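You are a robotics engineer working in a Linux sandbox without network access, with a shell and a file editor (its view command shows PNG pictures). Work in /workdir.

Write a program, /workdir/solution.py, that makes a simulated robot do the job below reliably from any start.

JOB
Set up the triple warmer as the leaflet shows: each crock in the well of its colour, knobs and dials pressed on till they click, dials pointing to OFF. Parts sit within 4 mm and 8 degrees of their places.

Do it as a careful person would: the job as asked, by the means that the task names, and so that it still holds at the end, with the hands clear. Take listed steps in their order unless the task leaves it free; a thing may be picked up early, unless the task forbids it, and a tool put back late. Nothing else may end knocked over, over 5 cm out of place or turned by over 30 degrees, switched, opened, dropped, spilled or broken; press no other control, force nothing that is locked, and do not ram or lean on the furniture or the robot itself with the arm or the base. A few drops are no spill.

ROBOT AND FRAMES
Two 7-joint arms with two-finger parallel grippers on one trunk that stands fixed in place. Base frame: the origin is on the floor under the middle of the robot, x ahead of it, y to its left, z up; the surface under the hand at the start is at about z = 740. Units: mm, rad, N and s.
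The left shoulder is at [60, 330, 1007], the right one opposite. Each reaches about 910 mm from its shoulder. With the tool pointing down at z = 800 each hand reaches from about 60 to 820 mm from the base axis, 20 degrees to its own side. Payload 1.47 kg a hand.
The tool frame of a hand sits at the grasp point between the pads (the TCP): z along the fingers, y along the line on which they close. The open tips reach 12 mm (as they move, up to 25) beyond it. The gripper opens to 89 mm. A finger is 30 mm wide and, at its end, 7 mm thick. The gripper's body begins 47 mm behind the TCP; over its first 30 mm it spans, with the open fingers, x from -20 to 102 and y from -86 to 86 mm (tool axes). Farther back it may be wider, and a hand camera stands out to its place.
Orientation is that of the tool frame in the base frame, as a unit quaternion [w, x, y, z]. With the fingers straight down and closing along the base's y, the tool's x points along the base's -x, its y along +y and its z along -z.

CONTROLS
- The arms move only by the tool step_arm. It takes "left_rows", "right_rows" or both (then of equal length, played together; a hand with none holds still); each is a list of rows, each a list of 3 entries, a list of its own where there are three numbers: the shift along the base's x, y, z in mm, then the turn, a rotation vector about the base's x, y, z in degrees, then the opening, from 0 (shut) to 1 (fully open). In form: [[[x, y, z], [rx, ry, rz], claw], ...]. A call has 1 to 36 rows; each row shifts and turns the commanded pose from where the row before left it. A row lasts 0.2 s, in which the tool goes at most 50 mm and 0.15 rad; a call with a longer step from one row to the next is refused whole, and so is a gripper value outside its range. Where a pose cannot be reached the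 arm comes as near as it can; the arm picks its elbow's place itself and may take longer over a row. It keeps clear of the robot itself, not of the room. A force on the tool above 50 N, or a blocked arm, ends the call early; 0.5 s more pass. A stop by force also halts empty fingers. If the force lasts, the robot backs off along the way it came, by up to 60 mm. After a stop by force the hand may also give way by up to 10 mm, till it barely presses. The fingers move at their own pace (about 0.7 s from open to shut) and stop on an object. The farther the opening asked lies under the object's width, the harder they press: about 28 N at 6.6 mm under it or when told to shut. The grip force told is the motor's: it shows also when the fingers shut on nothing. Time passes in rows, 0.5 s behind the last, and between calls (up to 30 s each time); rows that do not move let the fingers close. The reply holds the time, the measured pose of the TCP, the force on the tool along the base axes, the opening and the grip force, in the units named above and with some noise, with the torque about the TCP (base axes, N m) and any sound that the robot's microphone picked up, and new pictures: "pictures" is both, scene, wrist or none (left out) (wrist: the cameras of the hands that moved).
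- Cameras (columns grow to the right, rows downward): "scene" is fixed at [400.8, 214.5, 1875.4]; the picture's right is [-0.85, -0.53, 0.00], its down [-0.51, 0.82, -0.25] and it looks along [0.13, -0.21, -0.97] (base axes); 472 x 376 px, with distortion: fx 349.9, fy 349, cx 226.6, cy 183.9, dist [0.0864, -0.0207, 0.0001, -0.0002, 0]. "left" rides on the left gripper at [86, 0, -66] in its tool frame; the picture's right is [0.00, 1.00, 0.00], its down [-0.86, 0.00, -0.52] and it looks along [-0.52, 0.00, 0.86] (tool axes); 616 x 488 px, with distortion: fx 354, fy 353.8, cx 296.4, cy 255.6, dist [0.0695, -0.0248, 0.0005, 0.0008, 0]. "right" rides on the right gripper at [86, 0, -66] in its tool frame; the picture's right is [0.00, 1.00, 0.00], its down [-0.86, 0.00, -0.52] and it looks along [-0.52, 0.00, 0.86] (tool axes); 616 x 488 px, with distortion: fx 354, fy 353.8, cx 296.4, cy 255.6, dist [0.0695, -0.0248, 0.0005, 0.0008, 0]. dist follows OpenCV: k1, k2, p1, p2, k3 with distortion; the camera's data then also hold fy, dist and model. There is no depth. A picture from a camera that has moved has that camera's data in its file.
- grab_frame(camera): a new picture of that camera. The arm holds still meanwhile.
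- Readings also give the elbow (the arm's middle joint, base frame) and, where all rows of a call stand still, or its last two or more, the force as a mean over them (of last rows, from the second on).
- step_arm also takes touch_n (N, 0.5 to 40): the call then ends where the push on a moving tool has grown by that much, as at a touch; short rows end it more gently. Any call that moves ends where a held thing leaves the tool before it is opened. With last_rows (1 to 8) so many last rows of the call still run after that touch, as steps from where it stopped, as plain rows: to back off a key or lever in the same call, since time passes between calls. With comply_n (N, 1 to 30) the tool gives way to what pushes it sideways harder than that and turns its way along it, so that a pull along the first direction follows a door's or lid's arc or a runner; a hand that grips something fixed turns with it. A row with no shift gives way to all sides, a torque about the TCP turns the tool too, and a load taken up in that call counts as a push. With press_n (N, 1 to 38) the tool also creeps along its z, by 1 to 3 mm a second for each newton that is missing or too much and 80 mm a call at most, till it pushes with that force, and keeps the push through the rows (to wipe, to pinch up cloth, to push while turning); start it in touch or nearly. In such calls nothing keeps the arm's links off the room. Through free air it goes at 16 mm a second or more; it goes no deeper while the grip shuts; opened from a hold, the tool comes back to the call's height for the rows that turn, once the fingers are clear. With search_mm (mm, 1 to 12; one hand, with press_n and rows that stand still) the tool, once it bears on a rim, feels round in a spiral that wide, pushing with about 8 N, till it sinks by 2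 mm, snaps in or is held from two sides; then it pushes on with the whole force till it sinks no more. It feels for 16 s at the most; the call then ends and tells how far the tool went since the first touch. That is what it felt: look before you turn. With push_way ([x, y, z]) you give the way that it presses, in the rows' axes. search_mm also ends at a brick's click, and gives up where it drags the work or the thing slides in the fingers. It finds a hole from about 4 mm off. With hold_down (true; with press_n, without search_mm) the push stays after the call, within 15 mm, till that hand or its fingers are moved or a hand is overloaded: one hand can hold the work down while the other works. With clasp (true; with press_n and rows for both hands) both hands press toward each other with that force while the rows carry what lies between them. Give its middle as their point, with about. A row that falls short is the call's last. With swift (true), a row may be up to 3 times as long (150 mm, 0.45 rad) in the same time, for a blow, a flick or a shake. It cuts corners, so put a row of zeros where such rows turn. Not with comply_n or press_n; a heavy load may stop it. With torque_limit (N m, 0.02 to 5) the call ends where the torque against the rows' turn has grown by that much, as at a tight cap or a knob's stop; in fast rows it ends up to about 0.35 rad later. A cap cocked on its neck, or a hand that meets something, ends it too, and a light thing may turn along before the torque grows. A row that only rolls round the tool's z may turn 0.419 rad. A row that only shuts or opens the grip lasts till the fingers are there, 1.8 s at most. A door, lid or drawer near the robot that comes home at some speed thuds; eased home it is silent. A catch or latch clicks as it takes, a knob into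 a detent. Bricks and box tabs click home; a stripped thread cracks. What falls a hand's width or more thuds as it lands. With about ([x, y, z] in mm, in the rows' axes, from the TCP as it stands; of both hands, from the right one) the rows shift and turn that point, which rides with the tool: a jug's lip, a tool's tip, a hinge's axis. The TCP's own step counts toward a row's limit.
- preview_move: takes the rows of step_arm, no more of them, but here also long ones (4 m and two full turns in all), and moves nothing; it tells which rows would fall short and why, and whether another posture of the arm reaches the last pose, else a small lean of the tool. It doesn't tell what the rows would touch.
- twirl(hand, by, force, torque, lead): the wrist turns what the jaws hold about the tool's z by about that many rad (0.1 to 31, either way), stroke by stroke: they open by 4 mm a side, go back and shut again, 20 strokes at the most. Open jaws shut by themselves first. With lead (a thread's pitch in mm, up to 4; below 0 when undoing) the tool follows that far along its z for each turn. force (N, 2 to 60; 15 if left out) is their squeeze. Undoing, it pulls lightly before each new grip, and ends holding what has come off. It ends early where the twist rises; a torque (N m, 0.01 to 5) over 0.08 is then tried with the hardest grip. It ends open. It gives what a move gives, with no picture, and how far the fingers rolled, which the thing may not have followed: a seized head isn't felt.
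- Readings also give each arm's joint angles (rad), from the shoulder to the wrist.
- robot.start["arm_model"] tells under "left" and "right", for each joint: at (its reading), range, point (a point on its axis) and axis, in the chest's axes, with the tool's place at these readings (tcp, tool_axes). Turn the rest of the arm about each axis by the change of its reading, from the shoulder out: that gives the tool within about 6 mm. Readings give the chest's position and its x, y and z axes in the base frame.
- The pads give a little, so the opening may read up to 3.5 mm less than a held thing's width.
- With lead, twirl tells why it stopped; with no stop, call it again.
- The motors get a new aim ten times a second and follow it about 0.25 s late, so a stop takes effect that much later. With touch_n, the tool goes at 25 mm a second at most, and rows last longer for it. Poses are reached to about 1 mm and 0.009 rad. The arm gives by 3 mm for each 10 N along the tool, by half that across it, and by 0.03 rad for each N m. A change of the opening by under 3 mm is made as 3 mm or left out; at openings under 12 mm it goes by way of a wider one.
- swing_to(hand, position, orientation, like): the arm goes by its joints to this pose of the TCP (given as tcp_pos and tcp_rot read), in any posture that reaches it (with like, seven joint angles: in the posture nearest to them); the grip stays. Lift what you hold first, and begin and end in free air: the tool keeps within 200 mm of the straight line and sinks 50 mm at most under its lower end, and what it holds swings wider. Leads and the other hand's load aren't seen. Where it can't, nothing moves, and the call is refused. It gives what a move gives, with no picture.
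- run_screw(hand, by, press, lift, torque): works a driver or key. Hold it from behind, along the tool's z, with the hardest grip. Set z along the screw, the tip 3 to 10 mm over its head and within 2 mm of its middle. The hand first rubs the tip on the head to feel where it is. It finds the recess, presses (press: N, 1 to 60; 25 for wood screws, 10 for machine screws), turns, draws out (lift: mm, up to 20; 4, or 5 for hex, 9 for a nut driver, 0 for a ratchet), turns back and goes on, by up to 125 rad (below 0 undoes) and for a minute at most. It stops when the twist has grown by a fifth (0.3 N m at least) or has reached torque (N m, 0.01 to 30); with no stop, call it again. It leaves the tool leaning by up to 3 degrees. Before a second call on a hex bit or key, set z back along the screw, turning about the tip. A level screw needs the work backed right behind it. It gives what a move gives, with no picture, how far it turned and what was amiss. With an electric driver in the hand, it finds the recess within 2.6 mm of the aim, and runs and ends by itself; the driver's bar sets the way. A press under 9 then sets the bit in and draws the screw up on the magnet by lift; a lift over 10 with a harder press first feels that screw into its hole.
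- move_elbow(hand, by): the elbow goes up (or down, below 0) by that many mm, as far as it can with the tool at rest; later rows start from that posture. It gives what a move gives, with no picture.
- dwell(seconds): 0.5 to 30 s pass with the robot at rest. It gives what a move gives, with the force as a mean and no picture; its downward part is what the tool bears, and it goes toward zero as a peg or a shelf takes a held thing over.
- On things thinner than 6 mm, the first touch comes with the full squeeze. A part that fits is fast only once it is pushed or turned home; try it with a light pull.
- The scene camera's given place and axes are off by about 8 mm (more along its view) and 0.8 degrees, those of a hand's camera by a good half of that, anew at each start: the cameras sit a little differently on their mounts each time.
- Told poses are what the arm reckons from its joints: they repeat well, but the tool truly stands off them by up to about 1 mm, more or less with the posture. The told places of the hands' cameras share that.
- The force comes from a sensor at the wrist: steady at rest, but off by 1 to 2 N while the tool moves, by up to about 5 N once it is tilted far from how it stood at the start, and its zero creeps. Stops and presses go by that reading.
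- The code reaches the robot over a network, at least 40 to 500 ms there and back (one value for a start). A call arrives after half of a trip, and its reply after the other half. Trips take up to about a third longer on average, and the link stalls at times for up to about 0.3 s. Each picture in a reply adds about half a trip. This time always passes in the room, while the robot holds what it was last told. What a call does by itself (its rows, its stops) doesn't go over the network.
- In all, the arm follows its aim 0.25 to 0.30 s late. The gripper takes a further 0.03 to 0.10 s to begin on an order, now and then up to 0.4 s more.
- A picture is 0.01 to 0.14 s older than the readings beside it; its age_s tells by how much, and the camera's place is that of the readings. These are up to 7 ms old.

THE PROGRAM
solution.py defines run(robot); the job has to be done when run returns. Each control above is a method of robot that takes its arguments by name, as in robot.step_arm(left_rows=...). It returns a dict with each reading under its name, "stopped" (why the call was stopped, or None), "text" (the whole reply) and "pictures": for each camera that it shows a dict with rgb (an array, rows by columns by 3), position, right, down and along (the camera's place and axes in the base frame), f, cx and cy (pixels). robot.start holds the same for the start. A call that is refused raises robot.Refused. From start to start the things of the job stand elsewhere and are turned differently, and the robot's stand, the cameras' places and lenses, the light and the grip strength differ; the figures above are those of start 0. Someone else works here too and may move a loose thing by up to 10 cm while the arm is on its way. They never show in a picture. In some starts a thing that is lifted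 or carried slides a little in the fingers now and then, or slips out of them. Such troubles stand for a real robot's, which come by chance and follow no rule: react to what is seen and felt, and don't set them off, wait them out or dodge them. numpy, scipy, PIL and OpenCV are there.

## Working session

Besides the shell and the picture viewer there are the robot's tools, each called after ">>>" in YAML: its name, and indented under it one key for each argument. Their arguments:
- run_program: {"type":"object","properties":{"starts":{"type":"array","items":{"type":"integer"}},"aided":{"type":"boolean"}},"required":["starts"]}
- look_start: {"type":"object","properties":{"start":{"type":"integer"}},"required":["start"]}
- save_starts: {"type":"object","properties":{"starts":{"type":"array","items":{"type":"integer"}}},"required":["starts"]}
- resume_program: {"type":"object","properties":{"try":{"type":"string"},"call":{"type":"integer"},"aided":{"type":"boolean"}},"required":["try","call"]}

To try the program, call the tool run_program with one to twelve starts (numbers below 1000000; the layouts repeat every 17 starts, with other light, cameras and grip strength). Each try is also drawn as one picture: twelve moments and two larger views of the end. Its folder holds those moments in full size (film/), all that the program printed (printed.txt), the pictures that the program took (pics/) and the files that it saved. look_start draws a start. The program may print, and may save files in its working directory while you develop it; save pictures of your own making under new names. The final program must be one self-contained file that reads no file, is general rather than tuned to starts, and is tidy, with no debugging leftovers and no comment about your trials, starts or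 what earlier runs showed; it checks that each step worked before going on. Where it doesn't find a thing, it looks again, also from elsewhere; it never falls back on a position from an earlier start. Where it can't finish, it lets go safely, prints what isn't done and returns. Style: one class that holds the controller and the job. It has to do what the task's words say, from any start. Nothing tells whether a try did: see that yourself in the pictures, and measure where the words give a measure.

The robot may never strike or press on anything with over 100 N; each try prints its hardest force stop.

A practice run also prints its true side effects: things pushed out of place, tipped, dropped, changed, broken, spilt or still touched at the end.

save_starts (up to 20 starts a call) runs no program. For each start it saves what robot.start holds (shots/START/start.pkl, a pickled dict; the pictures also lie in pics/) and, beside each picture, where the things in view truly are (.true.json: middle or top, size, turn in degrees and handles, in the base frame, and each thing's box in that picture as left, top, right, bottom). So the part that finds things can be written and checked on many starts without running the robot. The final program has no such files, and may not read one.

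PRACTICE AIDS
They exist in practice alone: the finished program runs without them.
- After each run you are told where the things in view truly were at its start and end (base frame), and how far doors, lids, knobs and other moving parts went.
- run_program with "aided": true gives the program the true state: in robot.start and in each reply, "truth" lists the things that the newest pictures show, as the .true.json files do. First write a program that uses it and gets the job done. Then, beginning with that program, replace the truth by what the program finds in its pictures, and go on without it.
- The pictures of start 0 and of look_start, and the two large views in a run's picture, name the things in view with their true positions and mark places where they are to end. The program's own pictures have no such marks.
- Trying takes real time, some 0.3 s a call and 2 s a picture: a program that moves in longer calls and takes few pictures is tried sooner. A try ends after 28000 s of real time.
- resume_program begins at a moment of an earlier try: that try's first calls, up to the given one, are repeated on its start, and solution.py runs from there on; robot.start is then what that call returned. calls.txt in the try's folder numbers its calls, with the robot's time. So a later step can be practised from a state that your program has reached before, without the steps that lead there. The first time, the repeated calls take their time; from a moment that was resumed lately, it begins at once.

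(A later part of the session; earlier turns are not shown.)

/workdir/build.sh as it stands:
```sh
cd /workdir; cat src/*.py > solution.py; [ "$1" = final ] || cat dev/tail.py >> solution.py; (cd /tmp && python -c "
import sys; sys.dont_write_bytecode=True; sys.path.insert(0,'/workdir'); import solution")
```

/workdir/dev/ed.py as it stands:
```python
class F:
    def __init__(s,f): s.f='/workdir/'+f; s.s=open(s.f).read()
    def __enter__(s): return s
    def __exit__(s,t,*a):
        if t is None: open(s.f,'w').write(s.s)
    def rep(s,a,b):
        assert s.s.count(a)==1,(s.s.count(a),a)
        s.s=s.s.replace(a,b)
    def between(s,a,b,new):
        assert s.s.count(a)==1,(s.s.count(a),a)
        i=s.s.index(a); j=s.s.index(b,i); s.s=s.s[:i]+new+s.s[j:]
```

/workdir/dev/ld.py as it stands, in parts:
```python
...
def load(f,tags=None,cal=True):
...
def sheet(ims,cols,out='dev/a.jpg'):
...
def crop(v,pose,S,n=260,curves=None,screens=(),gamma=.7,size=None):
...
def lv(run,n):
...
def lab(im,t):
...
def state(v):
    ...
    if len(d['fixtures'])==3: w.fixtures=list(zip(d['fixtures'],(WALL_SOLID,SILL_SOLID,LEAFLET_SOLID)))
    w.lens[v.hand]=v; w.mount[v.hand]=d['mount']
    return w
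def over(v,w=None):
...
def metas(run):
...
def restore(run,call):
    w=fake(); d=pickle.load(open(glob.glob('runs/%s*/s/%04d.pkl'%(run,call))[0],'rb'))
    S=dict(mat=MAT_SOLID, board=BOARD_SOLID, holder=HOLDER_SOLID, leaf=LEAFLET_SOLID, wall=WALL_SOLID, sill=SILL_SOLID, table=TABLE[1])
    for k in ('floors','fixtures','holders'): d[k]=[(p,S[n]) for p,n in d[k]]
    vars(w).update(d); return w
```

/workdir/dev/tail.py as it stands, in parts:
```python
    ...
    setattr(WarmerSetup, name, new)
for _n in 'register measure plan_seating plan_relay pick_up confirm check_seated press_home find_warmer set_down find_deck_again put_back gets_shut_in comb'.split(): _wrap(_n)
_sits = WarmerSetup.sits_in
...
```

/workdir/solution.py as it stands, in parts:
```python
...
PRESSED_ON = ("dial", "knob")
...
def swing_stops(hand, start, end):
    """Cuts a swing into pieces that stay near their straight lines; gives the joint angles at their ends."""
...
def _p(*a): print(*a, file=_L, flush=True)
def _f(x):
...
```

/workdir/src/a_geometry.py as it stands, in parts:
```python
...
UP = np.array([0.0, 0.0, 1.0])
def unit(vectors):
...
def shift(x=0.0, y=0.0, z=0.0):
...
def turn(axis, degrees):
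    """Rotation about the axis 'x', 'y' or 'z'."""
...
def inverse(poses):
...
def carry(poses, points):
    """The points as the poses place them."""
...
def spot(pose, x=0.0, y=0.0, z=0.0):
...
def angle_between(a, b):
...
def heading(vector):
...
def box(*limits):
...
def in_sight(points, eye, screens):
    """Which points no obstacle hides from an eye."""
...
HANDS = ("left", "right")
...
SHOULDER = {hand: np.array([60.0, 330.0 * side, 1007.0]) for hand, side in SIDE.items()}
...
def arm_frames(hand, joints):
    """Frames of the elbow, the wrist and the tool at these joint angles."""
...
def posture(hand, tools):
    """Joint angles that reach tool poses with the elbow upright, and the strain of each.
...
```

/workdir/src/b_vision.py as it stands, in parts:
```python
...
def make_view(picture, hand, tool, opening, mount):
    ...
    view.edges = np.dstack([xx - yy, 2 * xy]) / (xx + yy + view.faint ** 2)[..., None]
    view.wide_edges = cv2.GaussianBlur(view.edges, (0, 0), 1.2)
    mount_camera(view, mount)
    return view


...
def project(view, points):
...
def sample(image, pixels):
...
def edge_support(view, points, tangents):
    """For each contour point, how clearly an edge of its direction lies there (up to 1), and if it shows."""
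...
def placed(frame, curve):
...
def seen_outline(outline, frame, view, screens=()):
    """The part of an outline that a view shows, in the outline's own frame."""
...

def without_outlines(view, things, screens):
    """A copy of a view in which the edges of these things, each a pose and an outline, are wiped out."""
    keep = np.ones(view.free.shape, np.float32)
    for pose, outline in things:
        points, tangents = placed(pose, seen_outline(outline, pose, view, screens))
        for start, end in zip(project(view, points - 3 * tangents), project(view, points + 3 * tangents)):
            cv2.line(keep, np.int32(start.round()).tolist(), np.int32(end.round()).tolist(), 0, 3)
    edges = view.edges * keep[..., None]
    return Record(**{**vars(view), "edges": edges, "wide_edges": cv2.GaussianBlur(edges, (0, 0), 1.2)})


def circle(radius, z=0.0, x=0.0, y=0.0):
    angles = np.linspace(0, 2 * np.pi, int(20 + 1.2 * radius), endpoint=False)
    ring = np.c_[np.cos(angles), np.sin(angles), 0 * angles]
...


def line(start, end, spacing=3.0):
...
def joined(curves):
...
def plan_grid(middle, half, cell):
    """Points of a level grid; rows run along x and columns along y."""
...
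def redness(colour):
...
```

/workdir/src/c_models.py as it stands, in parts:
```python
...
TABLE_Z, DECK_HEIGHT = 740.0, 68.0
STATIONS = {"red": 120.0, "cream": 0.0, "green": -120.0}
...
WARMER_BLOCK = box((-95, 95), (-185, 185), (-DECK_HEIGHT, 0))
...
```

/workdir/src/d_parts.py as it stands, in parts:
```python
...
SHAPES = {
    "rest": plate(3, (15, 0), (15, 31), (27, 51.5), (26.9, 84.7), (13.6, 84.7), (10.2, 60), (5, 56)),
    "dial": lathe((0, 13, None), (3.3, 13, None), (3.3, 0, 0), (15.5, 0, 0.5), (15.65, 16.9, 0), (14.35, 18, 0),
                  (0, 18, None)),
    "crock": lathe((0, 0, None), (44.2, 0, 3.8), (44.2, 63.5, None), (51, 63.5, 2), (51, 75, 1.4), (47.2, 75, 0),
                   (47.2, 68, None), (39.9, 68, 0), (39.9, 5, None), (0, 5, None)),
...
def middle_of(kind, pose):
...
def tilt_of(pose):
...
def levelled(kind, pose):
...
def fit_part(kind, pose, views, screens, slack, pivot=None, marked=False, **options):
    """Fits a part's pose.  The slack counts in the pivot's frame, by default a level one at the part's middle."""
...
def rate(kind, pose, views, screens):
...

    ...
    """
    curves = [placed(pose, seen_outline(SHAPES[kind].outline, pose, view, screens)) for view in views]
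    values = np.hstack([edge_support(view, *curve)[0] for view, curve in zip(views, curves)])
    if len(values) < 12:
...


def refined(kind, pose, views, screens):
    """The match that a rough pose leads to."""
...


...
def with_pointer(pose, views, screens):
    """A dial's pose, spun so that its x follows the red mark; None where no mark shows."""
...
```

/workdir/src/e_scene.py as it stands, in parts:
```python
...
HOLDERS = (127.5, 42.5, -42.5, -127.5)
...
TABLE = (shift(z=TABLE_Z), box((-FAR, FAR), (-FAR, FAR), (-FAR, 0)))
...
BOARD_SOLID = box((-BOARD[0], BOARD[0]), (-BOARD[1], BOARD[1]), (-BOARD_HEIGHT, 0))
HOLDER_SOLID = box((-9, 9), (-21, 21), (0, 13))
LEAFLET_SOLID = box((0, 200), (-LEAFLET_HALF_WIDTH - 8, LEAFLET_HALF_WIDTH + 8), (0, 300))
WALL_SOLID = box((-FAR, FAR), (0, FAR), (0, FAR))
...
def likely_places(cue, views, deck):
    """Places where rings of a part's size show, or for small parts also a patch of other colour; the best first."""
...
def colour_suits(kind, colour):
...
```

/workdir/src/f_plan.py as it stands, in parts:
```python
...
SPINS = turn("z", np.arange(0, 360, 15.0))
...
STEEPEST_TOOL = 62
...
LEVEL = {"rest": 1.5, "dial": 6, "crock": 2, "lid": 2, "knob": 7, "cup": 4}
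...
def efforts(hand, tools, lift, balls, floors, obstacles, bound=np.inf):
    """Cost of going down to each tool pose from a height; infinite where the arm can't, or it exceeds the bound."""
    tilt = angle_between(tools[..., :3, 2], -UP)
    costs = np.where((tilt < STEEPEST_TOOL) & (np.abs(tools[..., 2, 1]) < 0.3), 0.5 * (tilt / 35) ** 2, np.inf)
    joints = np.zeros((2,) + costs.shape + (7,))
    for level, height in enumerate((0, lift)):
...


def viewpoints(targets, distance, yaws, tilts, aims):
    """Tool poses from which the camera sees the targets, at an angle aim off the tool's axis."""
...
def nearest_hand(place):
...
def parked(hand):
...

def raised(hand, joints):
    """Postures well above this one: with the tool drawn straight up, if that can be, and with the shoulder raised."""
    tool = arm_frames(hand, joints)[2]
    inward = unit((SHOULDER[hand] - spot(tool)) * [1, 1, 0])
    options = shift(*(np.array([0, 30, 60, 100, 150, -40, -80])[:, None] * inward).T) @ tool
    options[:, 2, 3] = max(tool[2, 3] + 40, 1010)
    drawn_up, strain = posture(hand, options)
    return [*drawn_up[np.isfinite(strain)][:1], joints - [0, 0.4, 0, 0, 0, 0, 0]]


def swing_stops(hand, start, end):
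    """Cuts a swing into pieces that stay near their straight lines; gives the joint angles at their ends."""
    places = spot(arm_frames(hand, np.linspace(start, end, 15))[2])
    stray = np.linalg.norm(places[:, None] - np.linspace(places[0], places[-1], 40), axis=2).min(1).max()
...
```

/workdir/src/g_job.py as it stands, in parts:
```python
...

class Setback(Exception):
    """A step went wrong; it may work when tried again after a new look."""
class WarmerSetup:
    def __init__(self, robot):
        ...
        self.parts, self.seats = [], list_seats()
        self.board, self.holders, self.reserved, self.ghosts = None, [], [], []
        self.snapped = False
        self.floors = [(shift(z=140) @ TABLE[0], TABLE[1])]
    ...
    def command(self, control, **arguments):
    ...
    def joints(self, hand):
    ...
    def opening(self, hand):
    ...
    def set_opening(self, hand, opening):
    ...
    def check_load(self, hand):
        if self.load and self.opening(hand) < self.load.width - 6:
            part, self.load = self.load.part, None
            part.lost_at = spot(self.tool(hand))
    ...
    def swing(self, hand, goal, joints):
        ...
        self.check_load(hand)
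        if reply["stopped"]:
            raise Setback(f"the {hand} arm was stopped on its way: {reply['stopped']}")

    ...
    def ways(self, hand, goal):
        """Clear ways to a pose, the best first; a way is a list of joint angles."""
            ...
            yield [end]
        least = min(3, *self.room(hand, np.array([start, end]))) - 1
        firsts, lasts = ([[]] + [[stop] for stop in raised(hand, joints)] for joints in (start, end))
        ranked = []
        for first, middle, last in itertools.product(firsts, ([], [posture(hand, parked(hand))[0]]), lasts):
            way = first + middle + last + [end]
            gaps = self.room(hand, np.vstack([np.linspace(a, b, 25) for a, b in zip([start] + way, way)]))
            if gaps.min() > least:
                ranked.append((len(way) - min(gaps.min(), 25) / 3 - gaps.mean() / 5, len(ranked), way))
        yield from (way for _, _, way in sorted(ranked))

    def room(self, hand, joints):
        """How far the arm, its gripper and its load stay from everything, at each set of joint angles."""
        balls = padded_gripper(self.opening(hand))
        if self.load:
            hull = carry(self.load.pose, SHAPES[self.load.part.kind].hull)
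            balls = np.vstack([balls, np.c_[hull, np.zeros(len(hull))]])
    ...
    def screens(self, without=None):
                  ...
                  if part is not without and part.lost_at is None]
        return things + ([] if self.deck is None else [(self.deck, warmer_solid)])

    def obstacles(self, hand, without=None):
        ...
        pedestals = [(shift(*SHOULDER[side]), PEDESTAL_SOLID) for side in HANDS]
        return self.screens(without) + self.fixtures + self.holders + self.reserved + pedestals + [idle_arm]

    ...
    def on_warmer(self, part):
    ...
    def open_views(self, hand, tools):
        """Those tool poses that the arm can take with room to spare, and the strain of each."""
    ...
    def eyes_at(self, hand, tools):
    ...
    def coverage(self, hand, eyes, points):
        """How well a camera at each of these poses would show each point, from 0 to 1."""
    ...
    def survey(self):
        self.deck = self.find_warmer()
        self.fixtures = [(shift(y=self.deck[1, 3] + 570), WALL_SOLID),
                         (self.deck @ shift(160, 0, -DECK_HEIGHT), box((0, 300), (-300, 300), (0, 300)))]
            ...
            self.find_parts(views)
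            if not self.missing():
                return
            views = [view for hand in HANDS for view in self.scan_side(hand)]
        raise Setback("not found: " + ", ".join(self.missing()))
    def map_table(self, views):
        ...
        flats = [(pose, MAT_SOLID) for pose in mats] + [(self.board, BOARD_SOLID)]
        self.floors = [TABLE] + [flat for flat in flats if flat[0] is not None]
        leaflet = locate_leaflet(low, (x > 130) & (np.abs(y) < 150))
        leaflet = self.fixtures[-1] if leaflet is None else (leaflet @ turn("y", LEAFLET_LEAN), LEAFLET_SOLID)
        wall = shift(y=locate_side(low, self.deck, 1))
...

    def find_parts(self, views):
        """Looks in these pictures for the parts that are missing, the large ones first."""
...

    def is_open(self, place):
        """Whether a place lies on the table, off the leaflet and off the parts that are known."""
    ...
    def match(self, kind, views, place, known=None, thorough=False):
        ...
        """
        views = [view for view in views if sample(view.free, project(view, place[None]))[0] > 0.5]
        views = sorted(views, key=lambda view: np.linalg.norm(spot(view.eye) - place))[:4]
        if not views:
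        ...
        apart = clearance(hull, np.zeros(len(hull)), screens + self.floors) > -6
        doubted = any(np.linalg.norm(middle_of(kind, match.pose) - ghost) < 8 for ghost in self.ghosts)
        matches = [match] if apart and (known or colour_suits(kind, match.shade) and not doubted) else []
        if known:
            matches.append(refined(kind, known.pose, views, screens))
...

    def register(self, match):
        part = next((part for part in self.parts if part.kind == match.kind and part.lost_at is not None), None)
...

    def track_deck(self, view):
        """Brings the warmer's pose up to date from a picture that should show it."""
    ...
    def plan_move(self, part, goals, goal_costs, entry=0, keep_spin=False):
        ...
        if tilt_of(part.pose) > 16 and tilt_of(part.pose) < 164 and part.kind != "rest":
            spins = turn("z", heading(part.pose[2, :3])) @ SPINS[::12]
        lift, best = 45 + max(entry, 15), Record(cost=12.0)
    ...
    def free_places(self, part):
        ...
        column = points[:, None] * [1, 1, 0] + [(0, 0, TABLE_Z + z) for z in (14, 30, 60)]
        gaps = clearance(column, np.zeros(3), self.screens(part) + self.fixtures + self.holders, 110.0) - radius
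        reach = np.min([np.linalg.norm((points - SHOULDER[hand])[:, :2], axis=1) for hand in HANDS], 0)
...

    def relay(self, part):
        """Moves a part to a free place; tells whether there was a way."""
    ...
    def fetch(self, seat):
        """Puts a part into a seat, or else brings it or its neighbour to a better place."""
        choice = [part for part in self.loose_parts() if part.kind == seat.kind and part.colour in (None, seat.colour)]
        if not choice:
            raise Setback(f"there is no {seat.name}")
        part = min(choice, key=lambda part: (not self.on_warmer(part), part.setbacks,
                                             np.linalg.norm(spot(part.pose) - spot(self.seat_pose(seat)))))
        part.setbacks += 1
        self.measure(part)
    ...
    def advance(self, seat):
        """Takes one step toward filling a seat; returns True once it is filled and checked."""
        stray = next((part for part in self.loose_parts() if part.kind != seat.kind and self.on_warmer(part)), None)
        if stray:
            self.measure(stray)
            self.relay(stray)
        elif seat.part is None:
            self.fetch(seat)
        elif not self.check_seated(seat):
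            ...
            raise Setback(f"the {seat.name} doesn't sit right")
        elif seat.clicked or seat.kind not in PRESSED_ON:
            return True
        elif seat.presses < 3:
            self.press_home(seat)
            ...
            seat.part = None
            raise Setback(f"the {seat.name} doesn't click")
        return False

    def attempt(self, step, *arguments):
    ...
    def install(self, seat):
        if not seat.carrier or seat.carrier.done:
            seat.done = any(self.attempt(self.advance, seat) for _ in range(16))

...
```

```bash
cd /workdir; cat > /tmp/e1.py <<'E'
exec(open('/workdir/dev/ed.py').read())
with F('src/b_vision.py') as f:
    f.between('def without_outlines','def circle(','''def without_outlines(view, things, screens):
    """A copy of a view in which the edges of these things, each a pose and an outline, don't count."""
    keep = np.ones(view.free.shape, np.float32)
    for pose, outline in things:
        points, tangents = placed(pose, seen_outline(outline, pose, view, screens))
        for start, end in zip(project(view, points - 3 * tangents), project(view, points + 3 * tangents)):
            cv2.line(keep, np.int32(start.round()).tolist(), np.int32(end.round()).tolist(), 0, 2)
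    edges = view.edges * keep[..., None]
    return Record(**{**vars(view), "edges": edges, "wide_edges": cv2.GaussianBlur(edges, (0, 0), 1.2),
                     "free": view.free * keep, "whole": view})


''')
    f.rep('''    view.wide_edges = cv2.GaussianBlur(view.edges, (0, 0), 1.2)
    mount''','''    view.wide_edges = cv2.GaussianBlur(view.edges, (0, 0), 1.2)
    mount''')
with F('src/d_parts.py') as f:
    f.between('''    curves = [placed(pose, seen_outline(SHAPES[kind].outline, pose, view, screens)) for view in views]
    values = np.hstack([edge_support(view, *curve)[0] for view, curve in zip(views, curves)])''','def refined(','''    curves = [seen_outline(SHAPES[kind].outline, pose, view, screens) for view in views]
    values = np.hstack([edge_support(view, *placed(pose, curve))[0] for view, curve in zip(views, curves)])
    if len(values) < 12:
        return 0.0, 0.0
    points = joined(curves)[0]
    spokes = points[:, 1:] - [0, SHAPES[kind].height / 2] if kind == "rest" else carry(pose, points) - middle_of(kind, pose)
    sides = np.int32((heading(spokes) + 180) / 60) % 6
    means = np.bincount(sides, values, 6) / (np.bincount(sides, minlength=6) + 1)
    return np.sort(means)[:3].mean(), np.sum(values - 0.3)


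''')
with F('src/f_plan.py') as f:
    f.between('def raised(','def swing_stops','''def raised(hand, joints):
    """Postures above this one: with the tool drawn up to two heights, if that can be, and with the shoulder raised."""
    tool, postures = arm_frames(hand, joints)[2], []
    inward = unit((SHOULDER[hand] - spot(tool)) * [1, 1, 0])
    options = shift(*(np.array([0, 30, 60, 100, 150, -40, -80])[:, None] * inward).T) @ tool
    for rise, level in ((20, 950), (60, 1020)):
        options[:, 2, 3] = max(tool[2, 3] + rise, level)
        drawn_up, strain = posture(hand, options)
        postures += list(drawn_up[np.isfinite(strain)][:1])
    return postures + [joints - [0, 0.4, 0, 0, 0, 0, 0]]


''')
with F('src/g_job.py') as f:
    f.rep('''        if self.load and self.opening(hand) < self.load.width - 6:
''','''        if self.load and (self.opening(hand) < self.load.width - 6 or "left the tool" in str(self.readings["stopped"])):
''')
    f.between('''        least = min(3, *self.room''','''    def room(''','''        least = min(3, *self.room(hand, np.array([start, end]))) - 1
        firsts, lasts = ([[]] + [[stop] for stop in raised(hand, joints)] for joints in (start, end))
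        ranked = []
        for first, middle, last in itertools.product(firsts, ([], [posture(hand, parked(hand))[0]]), lasts):
            way = first + middle + last + [end]
            path = np.vstack([np.linspace(a, b, 25) for a, b in zip([start] + way, way)])
            gaps = self.room(hand, path)
            cost = len(way) - min(gaps.min(), 25) / 3 - gaps.mean() / 5 + 10 * max(least - gaps.min(), 0)
            if self.load:
                cost += arm_frames(hand, path)[2][:, 2, 3].max() / 50
            if gaps.min() > least - 8:
                ranked.append((cost, len(ranked), way))
        yield from (way for _, _, way in sorted(ranked))

''')
    f.rep('self.deck[1, 3] + 570','self.deck[1, 3] + 595')
E
python /tmp/e1.py; cat runs/019_start30/printed.txt | uniq -c | head -30; python - <<'E'
import os; os.chdir('/workdir')
exec(open('dev/ld.py').read())
w=restore('019_start19',106)
print([ (h[0][:3,3].round(0), heading(h[0][:3,0]).round()) for h in w.holders], w.board.round(1))
for o in HOLDERS: print(spot(w.board,y=o))
E
```

```text
      2 Setback: the rest isn't where it was
      1 Setback: the rest has moved
     14 Setback: the rest isn't where it was
      1 Setback: the lid slipped out of the fingers
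      1 Setback: the right arm was stopped on its way: stopped (right hand): the held thing left the tool; the commanded pose is now the measured one
      1 Setback: the lid wasn't found again
      1 Setback: the cream lid doesn't go in
      1 While putting a part back: something lies where the lid was to go
      3 Setback: the cream lid doesn't go in
      1 While putting a part back: something lies where the lid was to go
      2 Setback: the cream lid doesn't go in
      1 Setback: the lid slipped out of the fingers
      5 Setback: the cream lid doesn't go in
      1 While putting a part back: the lid slipped out of the fingers
      1 Setback: the lid isn't where it was
      1 Setback: the lid wasn't found again
     15 Setback: there is no green lid
      1 Not done: red rest, cream lid, green lid, cream knob, green knob
[(array([434.,  65., 752.]), np.float64(-0.0)), (array([434., -19., 752.]), np.float64(180.0)), (array([ 434., -104.,  749.]), np.float64(0.0))] [[  1.    0.   -0.  433.8]
 [ -0.    1.    0.  -58.6]
 [  0.   -0.    1.  750. ]
 [  0.    0.    0.    1. ]]
[434.34  68.9  750.  ]
[433.99 -16.1  750.  ]
[ 433.65 -101.09  750.  ]
[ 433.31 -186.09  750.  ]
```

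```bash
cd /workdir; cat > /tmp/e2.py <<'E'
exec(open('/workdir/dev/ed.py').read())
with F('src/b_vision.py') as f:
    f.rep(''',
                     "free": view.free * keep, "whole": view})''',''',
                     "free": view.free * keep})''')
with F('src/e_scene.py') as f:
    f.rep('''HOLDER_SOLID = box((-9, 9), (-21, 21), (0, 13))
''','''RIDGE_SOLID = box((-2.5, 2.5), (-20, 20), (0, 13))
''')
with F('src/g_job.py') as f:
    f.rep('''        self.board, self.holders, self.reserved, self.ghosts = None, [], [], []
''','''        self.board, self.ridges, self.reserved = None, [], []
''')
    f.rep('''        return things + ([] if''','''        return things + self.ridges + ([] if''')
    f.rep('self.fixtures + self.holders + self.reserved','self.fixtures + self.reserved')
    f.rep('self.screens(part) + self.fixtures + self.holders, 110.0','self.screens(part) + self.fixtures, 110.0')
    f.rep('''        self.floors = [TABLE] + [flat for flat in flats if flat[0] is not None]
''','''        self.floors = [TABLE] + [flat for flat in flats if flat[0] is not None]
        self.ridges = [(self.board @ shift(x, y), RIDGE_SOLID) for x in (-6.5, 6.5) for y in HOLDERS if self.board is not None]
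''')
    f.between('''    def find_parts(self, views):''','''    def is_open(''','''    def sightings(self, views):
        """Matches in these pictures for the parts that are missing, the large ones first."""
        for cue, kinds in (("crock", ["crock"]), ("lid", ["lid"]), ("holder", ["rest"]),
                           ("small", ["dial", "knob", "cup", "rest"])):
            if not set(kinds) & set(self.missing()):
                continue
            if cue == "holder":
                places = [] if self.board is None else [spot(self.board, y=offset) for offset in HOLDERS]
            else:
                places = likely_places(cue, views, self.deck)
            for place in itertools.islice(filter(self.is_open, places), 30):
                matches = [self.match(kind, views, place) for kind in kinds if kind in self.missing()]
                yield from sorted(filter(None, matches), key=lambda match: -match.support)[:1]

    def find_parts(self, views):
        for match in self.sightings(views):
            part = Record(kind=match.kind, pose=match.pose, shade=match.shade, colour=None, lost_at=None, places=[],
                          setbacks=0)
            self.parts += [part] * (not self.on_warmer(part))

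    def name_crocks(self):
        crocks = [part for part in self.parts if part.kind == "crock"]
        for crock, colour in zip(sorted(crocks, key=lambda crock: -redness(crock.shade)), STATIONS):
            crock.colour = colour

''')
    f.rep('''            if not self.missing():
                return
            views =''','''            if not self.missing():
                return self.name_crocks()
            views =''')
    f.rep('''        doubted = any(np.linalg.norm(middle_of(kind, match.pose) - ghost) < 8 for ghost in self.ghosts)
        matches = [match] if apart and (known or colour_suits(kind, match.shade) and not doubted) else []
''','''        matches = [match] if apart and (known or colour_suits(kind, match.shade)) else []
''')
    f.between('''    def register(self, match):''','''    def track_deck(''','''    def comb(self, part, views, middle):
        """Matches for a lost part around a place, the best first; the edges of what is known are passed over."""
        known = [(self.deck, deck_outline)] + [(other.pose, SHAPES[other.kind].outline) for other in self.parts
                                               if other.lost_at is None]
        views = [without_outlines(view, known, self.screens()) for view in views]
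        places = plan_grid((middle[0], middle[1], TABLE_Z + 45), (101, 101), 50).reshape(-1, 3)
        matches = [self.match(part.kind, views, place, thorough=True) for place in places]
        return sorted(filter(None, matches), key=lambda match: -match.support)[:3]

    def views_around(self, place):
        points = plan_grid((place[0], place[1], TABLE_Z + 30), (91, 91), 45).reshape(-1, 3)
        points[WARMER_BLOCK(carry(inverse(self.deck), points)) < 0, 2] += DECK_HEIGHT - 20
        return self.views_of(points, 5, (270, 330), self.screens(), nearest_hand(place))

    def search(self, part):
        """Matches for a lost part: around where it was lost, then on the whole table, then on and by the warmer."""
        views = self.views_around(part.lost_at)
        yield from self.sightings(views)
        yield from self.comb(part, views, part.lost_at)
        yield from self.sightings([view for hand in HANDS for view in self.scan_side(hand)])
        places = carry(self.deck, [(x, y, 0) for x in (-110, 90) for y in (-200, 0, 200)])
        for place in sorted(places, key=lambda place: np.linalg.norm(place - part.lost_at)):
            yield from self.comb(part, self.views_around(place), place)

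    def find_again(self, part):
        ghosts = []
        for match in self.search(part):
            if match.kind == part.kind and not any(np.abs(match.pose - ghost)[:3, 3].max() < 6 for ghost in ghosts):
                part.pose = match.pose
                if self.locate(part):
                    part.lost_at = None
                    return
                ghosts.append(match.pose)
        self.parts = [other for other in self.parts if other is not part]
        raise Setback(f"the {part.kind} wasn't found again")

    def views_of(self, points, count, distances, screens, hand):
        """Takes pictures that show these points, from directions that differ."""
        target = points.mean(0)
        self.set_opening(hand, 0)
        tools = np.vstack([viewpoints(target, distance, range(-165, 166, 15), range(-30, 61, 15), (25, 10))
                           for distance in distances])
        tools, costs = self.open_views(hand, tools)
        if not len(tools):
            return []
        eyes = self.eyes_at(hand, tools)
        sights = spot(eyes) - target
        costs += 3 * (1 - self.coverage(hand, eyes, points).mean(1)) + np.linalg.norm(sights, axis=1) / 100
        costs += np.maximum(np.abs(angle_between(sights, UP) - 36) - 6, 0) / 15 + np.random.uniform(0, 0.15, len(costs))
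        near = np.argsort(costs)[:60 * count]
        costs = costs[near] + [3 * (1 - in_sight(points, spot(eye), screens + self.fixtures).mean()) for eye in eyes[near]]
        chosen = [near[costs.argmin()]]
        while len(chosen) < count:
            apart = angle_between(sights[near, None], sights[chosen]).min(1)
            chosen.append(near[np.argmin(costs + np.maximum(65 - apart, 0) / 20 + 2 * (apart < 20))])
        return self.tour(hand, tools[chosen])

    def close_views(self, part, count, hand=None):
        shape = SHAPES[part.kind]
        hull = carry(part.pose, shape.hull[::1 + len(shape.hull) // 12])
        points = np.vstack([hull, 2 * middle_of(part.kind, part.pose) - hull])
        return self.views_of(points, count, shape.radius + np.array([175, 240]), self.screens(part),
                             hand or nearest_hand(spot(part.pose)))

    def locate(self, part):
        """Brings a loose part's pose up to date from close views; tells whether it is there."""
        views = self.close_views(part, 2 if tilt_of(part.pose) < 20 and part.lost_at is None else 3)
        screens = self.screens(part)
        match = self.match(part.kind, views, middle_of(part.kind, part.pose), part, thorough=self.on_warmer(part))
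        if not match:
            return False
        part.pose = fit_part(part.kind, match.pose, views, screens, (3, 3, 3, 5, 5, 5), rounds=((3, 2, 2),))
        if tilt_of(part.pose) < LEVEL[part.kind]:
            part.pose = fit_part(part.kind, levelled(part.kind, part.pose), views, screens, (2, 2, 2, 0.01, 0.01, 2),
                                 rounds=((3, 2),))
        if part.kind == "dial" and tilt_of(part.pose) < 60:
            marked = with_pointer(part.pose, views, screens)
            part.pose = part.pose @ shift(z=SHAPES["dial"].height) @ turn("x", 180) if marked is None else marked
        return True

    def measure(self, part):
        if not self.locate(part):
            part.lost_at = middle_of(part.kind, part.pose)
            raise Setback(f"the {part.kind} isn't where it was")

''')
    f.rep('''        views = sorted(views, key=lambda view: np.linalg.norm(spot(view.eye) - place))[:4]''','''        views = sorted(views, key=lambda view: np.linalg.norm(spot(view.eye) - place))[:4 + thorough]''')
    f.rep('''        views = [view for view in views if sample(view.free, project(view, place[None]))[0] > 0.5]''',
          '''        views = [view for view in views if sample(view.free, project(view, place + circle(8)[0])).mean() > 0.3]''')
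    f.rep('''        if reply["stopped"]:
            raise Setback(f"the {hand} arm was stopped on its way: {reply['stopped']}")''','''        if "left the tool" in str(reply["stopped"]):
            self.swing(hand, goal, joints)
        elif reply["stopped"]:
            raise Setback(f"the {hand} arm was stopped on its way: {reply['stopped']}")''')
    f.rep('''            spins = turn("z", heading(part.pose[2, :3])) @ SPINS[::12]''','''            spins = turn("z", heading(part.pose[2, :3])) @ SPINS[[0, 1, 2, 10, 11, 12, 13, 14, 22, 23]]''')
with F('src/f_plan.py') as f:
    f.rep('''    tilt = angle_between(tools[..., :3, 2], -UP)
    costs = np.where((tilt < STEEPEST_TOOL) & (np.abs(tools[..., 2, 1]) < 0.3), 0.5 * (tilt / 35) ** 2, np.inf)
''','''    tilt, roll = angle_between(tools[..., :3, 2], -UP), np.abs(tools[..., 2, 1])
    costs = np.where((tilt < STEEPEST_TOOL) & (roll < 0.52), 0.5 * (tilt / 35) ** 2 + 12 * np.maximum(roll - 0.15, 0), np.inf)
''')
with F('dev/tail.py') as f:
    f.rep("'register measure","'locate")
    f.rep("holder=HOLDER_SOLID","holder=RIDGE_SOLID")
    f.s=f.s.replace("'holders'","'ridges'")
    f.rep("gets_shut_in comb'","gets_shut_in comb find_again'")
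with F('dev/ld.py') as f:
    f.rep("holder=HOLDER_SOLID","holder=RIDGE_SOLID")
    f.rep("for k in ('floors','fixtures','holders'): d[k]=[(p,S[n]) for p,n in d[k]]","for k in ('floors','fixtures','ridges'): d[k]=[(p,S[n]) for p,n in d.get(k,[])]")
    f.rep("    w.lens[v.hand]=v;","    w.board=next((p for p,s in w.floors if s is BOARD_SOLID),None); w.ridges=[(w.board @ shift(x, y), RIDGE_SOLID) for x in (-6.5, 6.5) for y in HOLDERS if w.board is not None]\n    w.lens[v.hand]=v;")
E
python /tmp/e2.py; sh build.sh; cat > dev/q16.py <<'E'
exec(open('dev/ld.py').read())
import re,sys
# rate upright rests in measure views
for run in sys.argv[1:]:
  L=open(glob.glob('runs/%s*/log.txt'%run)[0]).read(); M=list(metas(run)); out=[]
  for m in re.finditer(r'#(\d+) measure rest<(\S+) (\S+) (\S+) t0',L):
    c=int(m[1]); vs=[lv(run,n) for r,n,d in M if d['call']<=c][-2:]; w=state(vs[-1])
    q=min([q for q in w.parts if q.kind=='rest'],key=lambda q:np.linalg.norm(spot(q.pose)-np.array([float(m[i]) for i in (2,3,4)])))
    out.append('%.2f'%refined('rest',q.pose,vs,w.screens(q)).support)
  print(run,out)
E
python dev/q16.py 018_start6 018_start8 018_start10 018_start11 019_start19 019_start21 019_start29 019_start30 019_start31 019_start32; grep -n -m3 -B3 "isn't where" runs/019_start30/log.txt | cut -c1-150
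```

```text
018_start6 ['0.56', '0.54', '0.69']
018_start8 ['0.58', '0.60', '0.55']
018_start10 ['0.61', '0.51', '0.66']
018_start11 ['0.55', '0.54', '0.67']
019_start19 ['0.58', '0.59', '0.53']
019_start21 ['0.60', '0.77', '0.57']
019_start29 ['0.47', '0.55', '0.49']
019_start30 ['0.70', '0.60']
019_start31 ['0.54', '0.48', '0.66']
019_start32 ['0.62', '-0.08']
40-171 #88 gets_shut_in knob<442.9 -296.3 749.8 t1.7 h0> -> False  cpu0.2
41-171 #88 gets_shut_in cup<283.3 -181.3 750.6 t0.1 h0> -> False  cpu0.4
42-171 #88 gets_shut_in knob<522.1 -257.2 749.6 t1.0 h-0> -> False  cpu0.2
43:!! measure the rest isn't where it was
--
71-278 #154 track_deck view49 ->  <505.6 -8.2 808.4 t0.0 h-0> -0.02 cpu0.0
72-   sits_in [view49] True [  0.   -0.   -0.2   0.   -0.4 179.6] 0.71
73-278 #154 check_seated cream rest -> True  cpu0.1
74:!! measure the rest isn't where it was
--
78-337 #173 plan_seating rest<630.9 242.0 751.4 t2.8 h-0> red rest -> move(left c0.0 lean0 w54 sp14 pick<630.7 238.1 832.1 t177.2 h-0> put<586.6 111.8
79-!! confirm the rest has moved
80-!! pick_up the rest has moved
81:!! measure the rest isn't where it was
```

```bash
cd /workdir; cat > dev/q17.py <<'E'
exec(open('dev/ld.py').read())
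ims=[]
for run,c0,c1 in (('019_start30',88,93),('019_start30',154,160),('019_start32',100,125)):
    M=[n for r,n,d in metas(run) if c0<d['call']<=c1]
    for n in M:
        v=lv(run,n); w=state(v)
        rs=[q for q in w.parts if q.kind=='rest' and q.lost_at is None]
        q=min(rs,key=lambda q:np.linalg.norm(project(v,middle_of('rest',q.pose))-[296,200]))
        m=refined('rest',q.pose,[v],w.screens(q))
        if len(ims)<12: ims.append(lab(crop(v,q.pose,SHAPES['rest'],300,screens=w.screens(q)),'%s %d #%d %.2f'%(run[-2:],n,v.d['call'],m.support)))
sheet(ims,4)
E
python dev/q17.py; grep -n -m3 -B2 "rest isn't where" runs/019_start32/log.txt | cut -c1-150
```

```text
49-   sits_in [view46] True [-0.1  0.3 -0.3 -0.4  0.3 -0. ] 0.66
50-231 #118 check_seated green rest -> True  cpu0.1
51:!! measure the rest isn't where it was
52-245 #129 comb rest<395.7 -22.9 749.6 t0.8 h-7> [view49 view50 view51] [396.3 -22.9 792. ] [101 101] ->   cpu25.5
53-314 #155 register rest<700.4 198.0 750.7 t9.1 h-179> s0.37 ->   cpu0.0
54:!! measure the rest isn't where it was
55-333 #164 register rest<531.2 147.9 806.1 t12.4 h-84> s0.39 ->   cpu0.0
56-333 #164 comb rest<531.2 147.9 806.1 t12.4 h-84> [view66 view67] [405.8  61.6 792.3] [101 101] ->   cpu19.1
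57:!! measure the rest isn't where it was
```

View /workdir/dev/a.jpg

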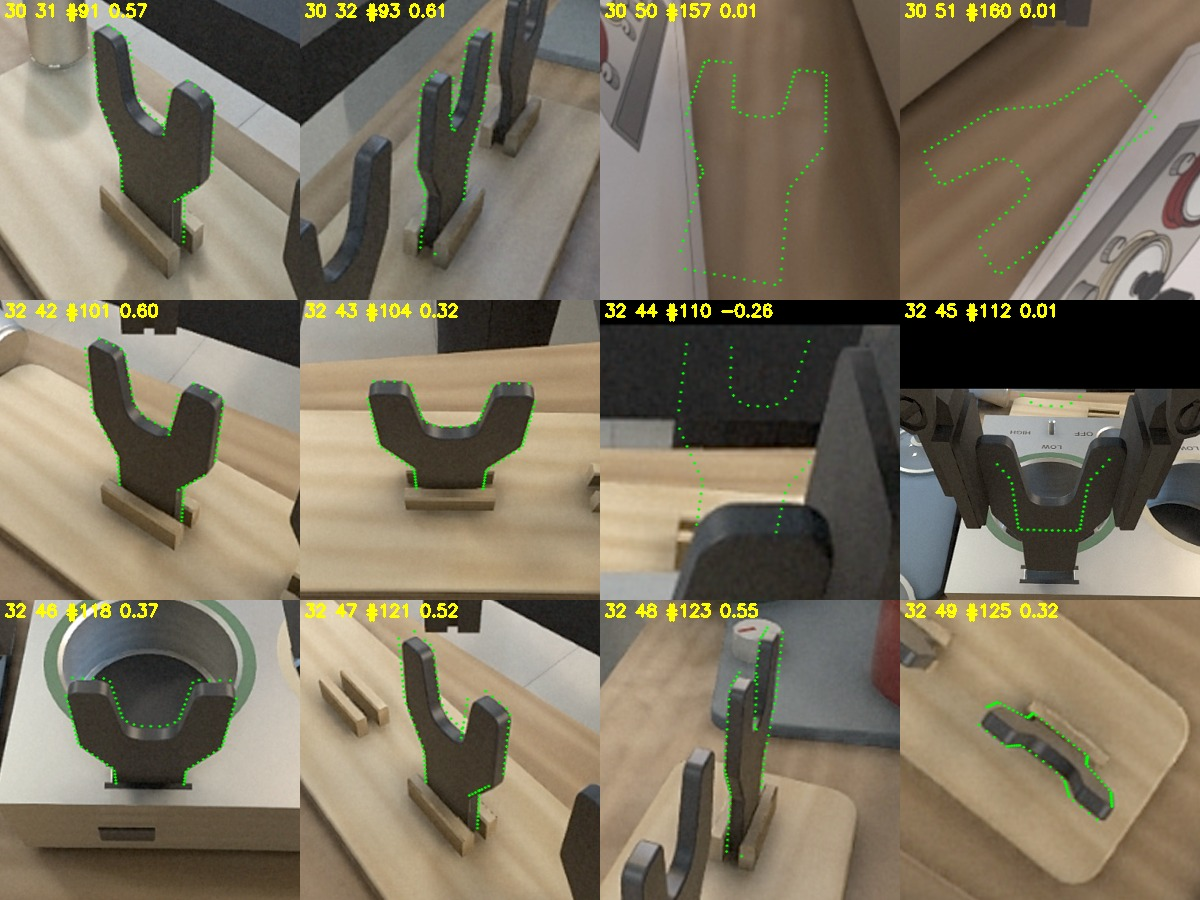

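```bash
cd /workdir; cat > dev/drop.py <<'E'

# ---- development: let parts fall
_KINDS = KINDS_; _PROB = PROB_; _TRUTH = TRUTH_
_rng = np.random.default_rng()
_route = WarmerSetup.route
def _drop_route(self, hand, goal):
    load = self.load
    if not load or getattr(load.part, 'dropped', 0) or load.part.kind not in _KINDS or _rng.random() > _PROB:
        if load: load.part.dropped = 1
        return _route(self, hand, goal)
    way = next(self.ways(hand, goal), None)
    if way is None: return _route(self, hand, goal)
    load.part.dropped = 1
    legs = list(zip([self.joints(hand)] + way, way))
    path = np.vstack([np.linspace(a, b, 40) for a, b in legs]); pts = spot(arm_frames(hand, path)[2])
    s = np.r_[0, np.cumsum(np.linalg.norm(np.diff(pts, axis=0), axis=1))]
    u = _rng.random(); f = 0 if u < 0.12 else 1 if u > 0.8 else _rng.random()
    i = int(np.searchsorted(s, f * s[-1] - 30 * (0 < f < 1)).clip(0, len(s) - 1)); j = int(np.searchsorted(s, s[i] + 80).clip(0, len(s) - 1))
    if f > 0:
        for stop in way[:i // 40] + [path[i]]:
            for q in swing_stops(hand, self.joints(hand), stop): self.swing(hand, arm_frames(hand, q)[2], q)
    d = ((pts[j] - pts[i]) / 2 * (0 < f < 1)).tolist(); op = min(1, (load.width + 12) / 89); at = spot(self.tool(hand))
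    self.command('step_arm', **{hand + '_rows': [[d, [0, 0, 0], 0], [d, [0, 0, 0], op], [[0, 0, 0], [0, 0, 0], op], [[0, 0, 0], [0, 0, 0], op]]})
    self.claw[hand] = op; self.load = None; load.part.lost_at = spot(self.tool(hand)); self.set_opening(hand, 0)
    _p('DROP #%d' % _N[0], load.part.kind, 'f %.2f' % f, 'from', spot(load.origin), 'at', at, 'end', load.part.lost_at)
    raise Setback('dropped ' + load.part.kind)
WarmerSetup.route = _drop_route
_search = WarmerSetup.search
def _truth_search(self, part):
    seen = {}
    _lk2 = self.look
    def look(hand):
        v = _lk2(hand)
        for t in self.readings.get('truth') or []:
            c = np.array(t['centre'])
            if t['name'].split()[-1] == part.kind:
                seen[tuple(c.round(-1))] = (min([np.linalg.norm(middle_of(q.kind, q.pose) - c) for q in self.parts if q.kind == part.kind and q.lost_at is None] + [999]), t)
        return v
    self.look = look
    views = self.views_around(part.lost_at); del self.look
    far, t = max(seen.values(), key=lambda s: s[0], default=(0, None))
    if far < 8:
        _p('FELL', part.kind, 'unseen', [v.n for v in views])
    else:
        c = np.array(t['centre']); loc = spot(inverse(self.deck), *c)
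        _p('FELL', part.kind, 'c', c, 'tilt', t['tilt'], 'yaw', t['yaw'], 'ftz', t['foot_top_z'], 'deck', loc.round(), 'dist %.0f' % np.linalg.norm((c - part.lost_at)[:2]), [v.n for v in views])
        pickle.dump(dict(kind=part.kind, truth=t, views=[v.n for v in views], lost=part.lost_at, shade=part.shade), open('s/fell%04d.pkl' % _N[0], 'wb'))
        if _TRUTH:
            m = self.match(part.kind, views, c, thorough=True); _p('   truth match', _f(m) if m else None)
            if m and np.linalg.norm(middle_of(m.kind, m.pose) - c) < 10: yield m
            h = SHAPES[part.kind].height
            opts = [refined(part.kind, shift(*c) @ turn('z', a) @ turn('y', t['tilt']) @ turn('z', b) @ shift(z=-h / 2), views, self.screens()) for a in range(0, 360, 20) for b in ((0, 45, 90, 135) if part.kind == 'rest' else (0,))]
            m = max(opts, key=lambda m: m.evidence); _p('   truth fit', _f(m)); yield m
            return
    if not _TRUTH:
        va = self.views_around; first = [views]
        self.views_around = lambda place: first.pop() if first else va(place)
        try: yield from _search(self, part)
        finally: del self.views_around
WarmerSetup.search = _truth_search
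E
cat > dev/drop.sh <<'E'
# sh dev/drop.sh "rest dial ..." prob truth(0/1)
cd /workdir; sh build.sh; sed "s/KINDS_/'$1'.split()/; s/PROB_/$2/; s/TRUTH_/$3/" dev/drop.py >> solution.py
E
cat > /tmp/e3.py <<'E'
exec(open('/workdir/dev/ed.py').read())
with F('src/g_job.py') as f:
    f.rep('''        choice = [part for part in self.loose_parts() if part.kind == seat.kind and part.colour in (None, seat.colour)]
        if not choice:
            raise Setback(f"there is no {seat.name}")
        part = min(choice, key=lambda part: (not self.on_warmer(part), part.setbacks,
                                             np.linalg.norm(spot(part.pose) - spot(self.seat_pose(seat)))))
''','''        part = min(self.parts_for(seat), key=lambda part: (part.setbacks // 3, not self.on_warmer(part), part.setbacks,
                                                           np.linalg.norm(spot(part.pose) - spot(self.seat_pose(seat)))))
''')
    f.rep('''    def relay(self, part):''','''    def parts_for(self, seat):
        return [part for part in self.loose_parts()
                if part.kind == seat.kind and part.colour in (None, seat.colour) and part.setbacks < MOST_SETBACKS]

    def relay(self, part):''')
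    f.rep('''        """Takes one step toward filling a seat; returns True once it is filled and checked."""
        stray = next((part for part in self.loose_parts() if part.kind != seat.kind and self.on_warmer(part)), None)
        if stray:
            self.measure(stray)
            self.relay(stray)
        elif seat.part is None:
''','''        """Takes one step toward filling a seat; returns True once nothing more is to be done for it."""
        stray = next((part for part in self.loose_parts() if part.kind != seat.kind and self.on_warmer(part)
                      and part.setbacks < MOST_SETBACKS), None)
        if stray:
            stray.setbacks += 1
            self.measure(stray)
            self.relay(stray)
        elif seat.part is None:
            if not self.parts_for(seat):
                return True
''')
    f.rep('''        elif seat.clicked or seat.kind not in PRESSED_ON:
            return True
''','''        elif seat.clicked or seat.kind not in PRESSED_ON:
            seat.done = True
''')
    f.rep('''            raise Setback(f"the {seat.name} doesn't click")
        return False
''','''            raise Setback(f"the {seat.name} doesn't click")
        return seat.done
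''')
    f.rep('''            seat.done = any(self.attempt(self.advance, seat) for _ in range(16))''','''            any(self.attempt(self.advance, seat) for _ in range(24))''')
    f.rep('''class Setback(Exception):''','''MOST_SETBACKS = 7


class Setback(Exception):''')
E
python /tmp/e3.py; sh dev/drop.sh "rest dial crock lid knob cup" 1.0 1; sed -i 's/^MOST_SETBACKS = 7/MOST_SETBACKS = 4/' solution.py; python -c "import solution"
```

```text
(no output)
```

>>> run_program:
  starts: [1,8]
  aided: true

```text
start 1: the program ran to its end; ended at 2109 s after 1358 calls; force stops 0; side effects: none; picture: runs/020_start1/film.png
truly, at the start (base frame, mm): triple warmer middle [505.0, -8.0, 780.0], turned -90.0 degrees; small red crock middle [454.0, 270.0, 787.0], turned -91.0 degrees; small lid middle [395.0, -455.0, 763.0], turned -44.0 degrees; lid rest middle [335.0, 117.0, 792.0], turned -90.0 degrees; small cream crock middle [601.0, 409.0, 787.0], turned -170.0 degrees; small lid middle [491.0, -277.0, 764.0], turned -85.0 degrees; lid rest middle [335.0, 32.0, 792.0], turned -90.0 degrees; small green crock middle [317.0, 351.0, 787.0], turned 26.0 degrees; small lid middle [606.0, -387.0, 764.0], turned -113.0 degrees; lid rest middle [335.0, -53.0, 792.0], turned -90.0 degrees; spoon cup middle [368.0, -132.0, 781.0], turned 38.0 degrees; lid knob middle [378.0, -298.0, 763.0], turned 71.0 degrees; grey dial middle [310.0, 240.0, 759.0], turned -62.0 degrees; lid knob middle [555.0, -482.0, 753.0], turned 146.0 degrees; grey dial middle [381.0, 472.0, 749.0], turned 144.0 degrees; lid knob middle [380.0, -246.0, 763.0], turned -40.0 degrees
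truly, at the end (base frame, mm): 
Setback: dropped rest
Setback: dropped cup
Setback: there is no way to take the rest
Setback: dropped rest
Setback: there is no way to take the rest
Setback: there is no way to take the rest
Setback: dropped rest
Setback: there is no way to take the rest
Setback: there is no way to take the rest
Setback: there is no way to take the rest
Setback: there is no way to take the rest
Setback: there is no way to take the rest
Setback: dropped dial
Setback: dropped dial
Setback: dropped dial
Setback: dropped crock
Setback: the fingers met something on the way to the crock
Setback: the fingers met something on the way to the crock
Setback: the fingers met something on the way to the crock
Setback: dropped crock
Setback: the right arm found no way
Setback: the right arm found no way
Setback: the right arm found no way
Setback: dropped crock
Setback: dropped lid
Setback: dropped lid
Setback: the knob isn't where it was
Setback: dropped knob
Setback: dropped knob
Setback: dropped knob
Setback: the warmer isn't where it was
Setback: the warmer isn't where it was
Setback: the warmer isn't where it was
Setback: the warmer isn't where it was
Not done: green rest, cream rest, red rest, green crock, cream crock, cream lid, green lid, cream knob, green knob, cup

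start 8: the program ran to its end; ended at 1883 s after 1085 calls; force stops 0; side effects: none; picture: runs/020_start8/film.png
truly, at the start (base frame, mm): triple warmer middle [625.0, 96.0, 780.0], turned -84.0 degrees; small red crock middle [565.0, 380.0, 787.0], turned -91.0 degrees; small lid middle [526.0, -362.0, 763.0], turned -60.0 degrees; lid rest middle [438.0, 208.0, 792.0], turned -90.0 degrees; small cream crock middle [696.0, 498.0, 787.0], turned -100.0 degrees; small lid middle [470.0, -186.0, 764.0], turned -142.0 degrees; lid rest middle [438.0, 123.0, 792.0], turned -90.0 degrees; small green crock middle [412.0, 477.0, 787.0], turned -125.0 degrees; small lid middle [726.0, -332.0, 762.0], turned -145.0 degrees; lid rest middle [438.0, 38.0, 792.0], turned -90.0 degrees; spoon cup middle [376.0, 110.0, 771.0], turned 124.0 degrees; lid knob middle [734.0, -191.0, 753.0], turned 29.0 degrees; grey dial middle [574.0, 476.0, 759.0], turned 96.0 degrees; lid knob middle [367.0, -129.0, 753.0], turned 165.0 degrees; grey dial middle [386.0, 307.0, 749.0], turned -138.0 degrees; lid knob middle [621.0, -389.0, 753.0], turned 105.0 degrees
truly, at the end (base frame, mm): triple warmer middle [625.0, 96.0, 780.0], turned -84.0 degrees; small red crock middle [624.0, 217.0, 799.0], turned 175.0 degrees; small lid middle [624.0, 218.0, 844.0], turned -55.0 degrees; lid rest middle [433.0, -446.0, 743.0], turned -120.0 degrees; small cream crock middle [637.0, 97.0, 799.0], turned -157.0 degrees; small lid middle [631.0, 394.0, 764.0], turned 87.0 degrees; lid rest middle [438.0, 73.0, 774.0], turned -90.0 degrees; small green crock middle [461.0, 441.0, 798.0], turned -169.0 degrees; small lid middle [636.0, 98.0, 844.0], turned 55.0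 degrees; lid rest middle [649.0, -20.0, 781.0], turned -124.0 degrees; spoon cup middle [571.0, 29.0, 814.0], turned -108.0 degrees; lid knob middle [636.0, 98.0, 858.0], turned -129.0 degrees; grey dial middle [557.0, 88.0, 817.0], turned -82.0 degrees; lid knob middle [624.0, 218.0, 858.0], turned 25.0 degrees; grey dial middle [570.0, -31.0, 817.0], turned -85.0 degrees; lid knob middle [809.0, 402.0, 754.0], turned 155.0 degrees
Setback: dropped rest
Setback: there is no way to take the rest
Setback: there is no way to take the rest
Setback: dropped rest
Setback: dropped rest
Setback: the rest isn't where it was
Setback: dropped lid
Setback: dropped cup
Setback: there is no way to take the rest
Setback: there is no way to take the rest
Setback: dropped dial
Setback: dropped dial
Setback: dropped dial
Setback: the dial wasn't found again
Setback: dropped crock
Setback: the crock has moved
Setback: the fingers met something on the way to the crock
Setback: the crock isn't where it was
Setback: dropped crock
Setback: dropped crock
Setback: dropped lid
Setback: dropped lid
Setback: dropped knob
Setback: the knob wasn't found again
Setback: dropped knob
Setback: dropped knob
Not done: green rest, cream rest, red rest, red dial, green crock, green lid, green knob
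```

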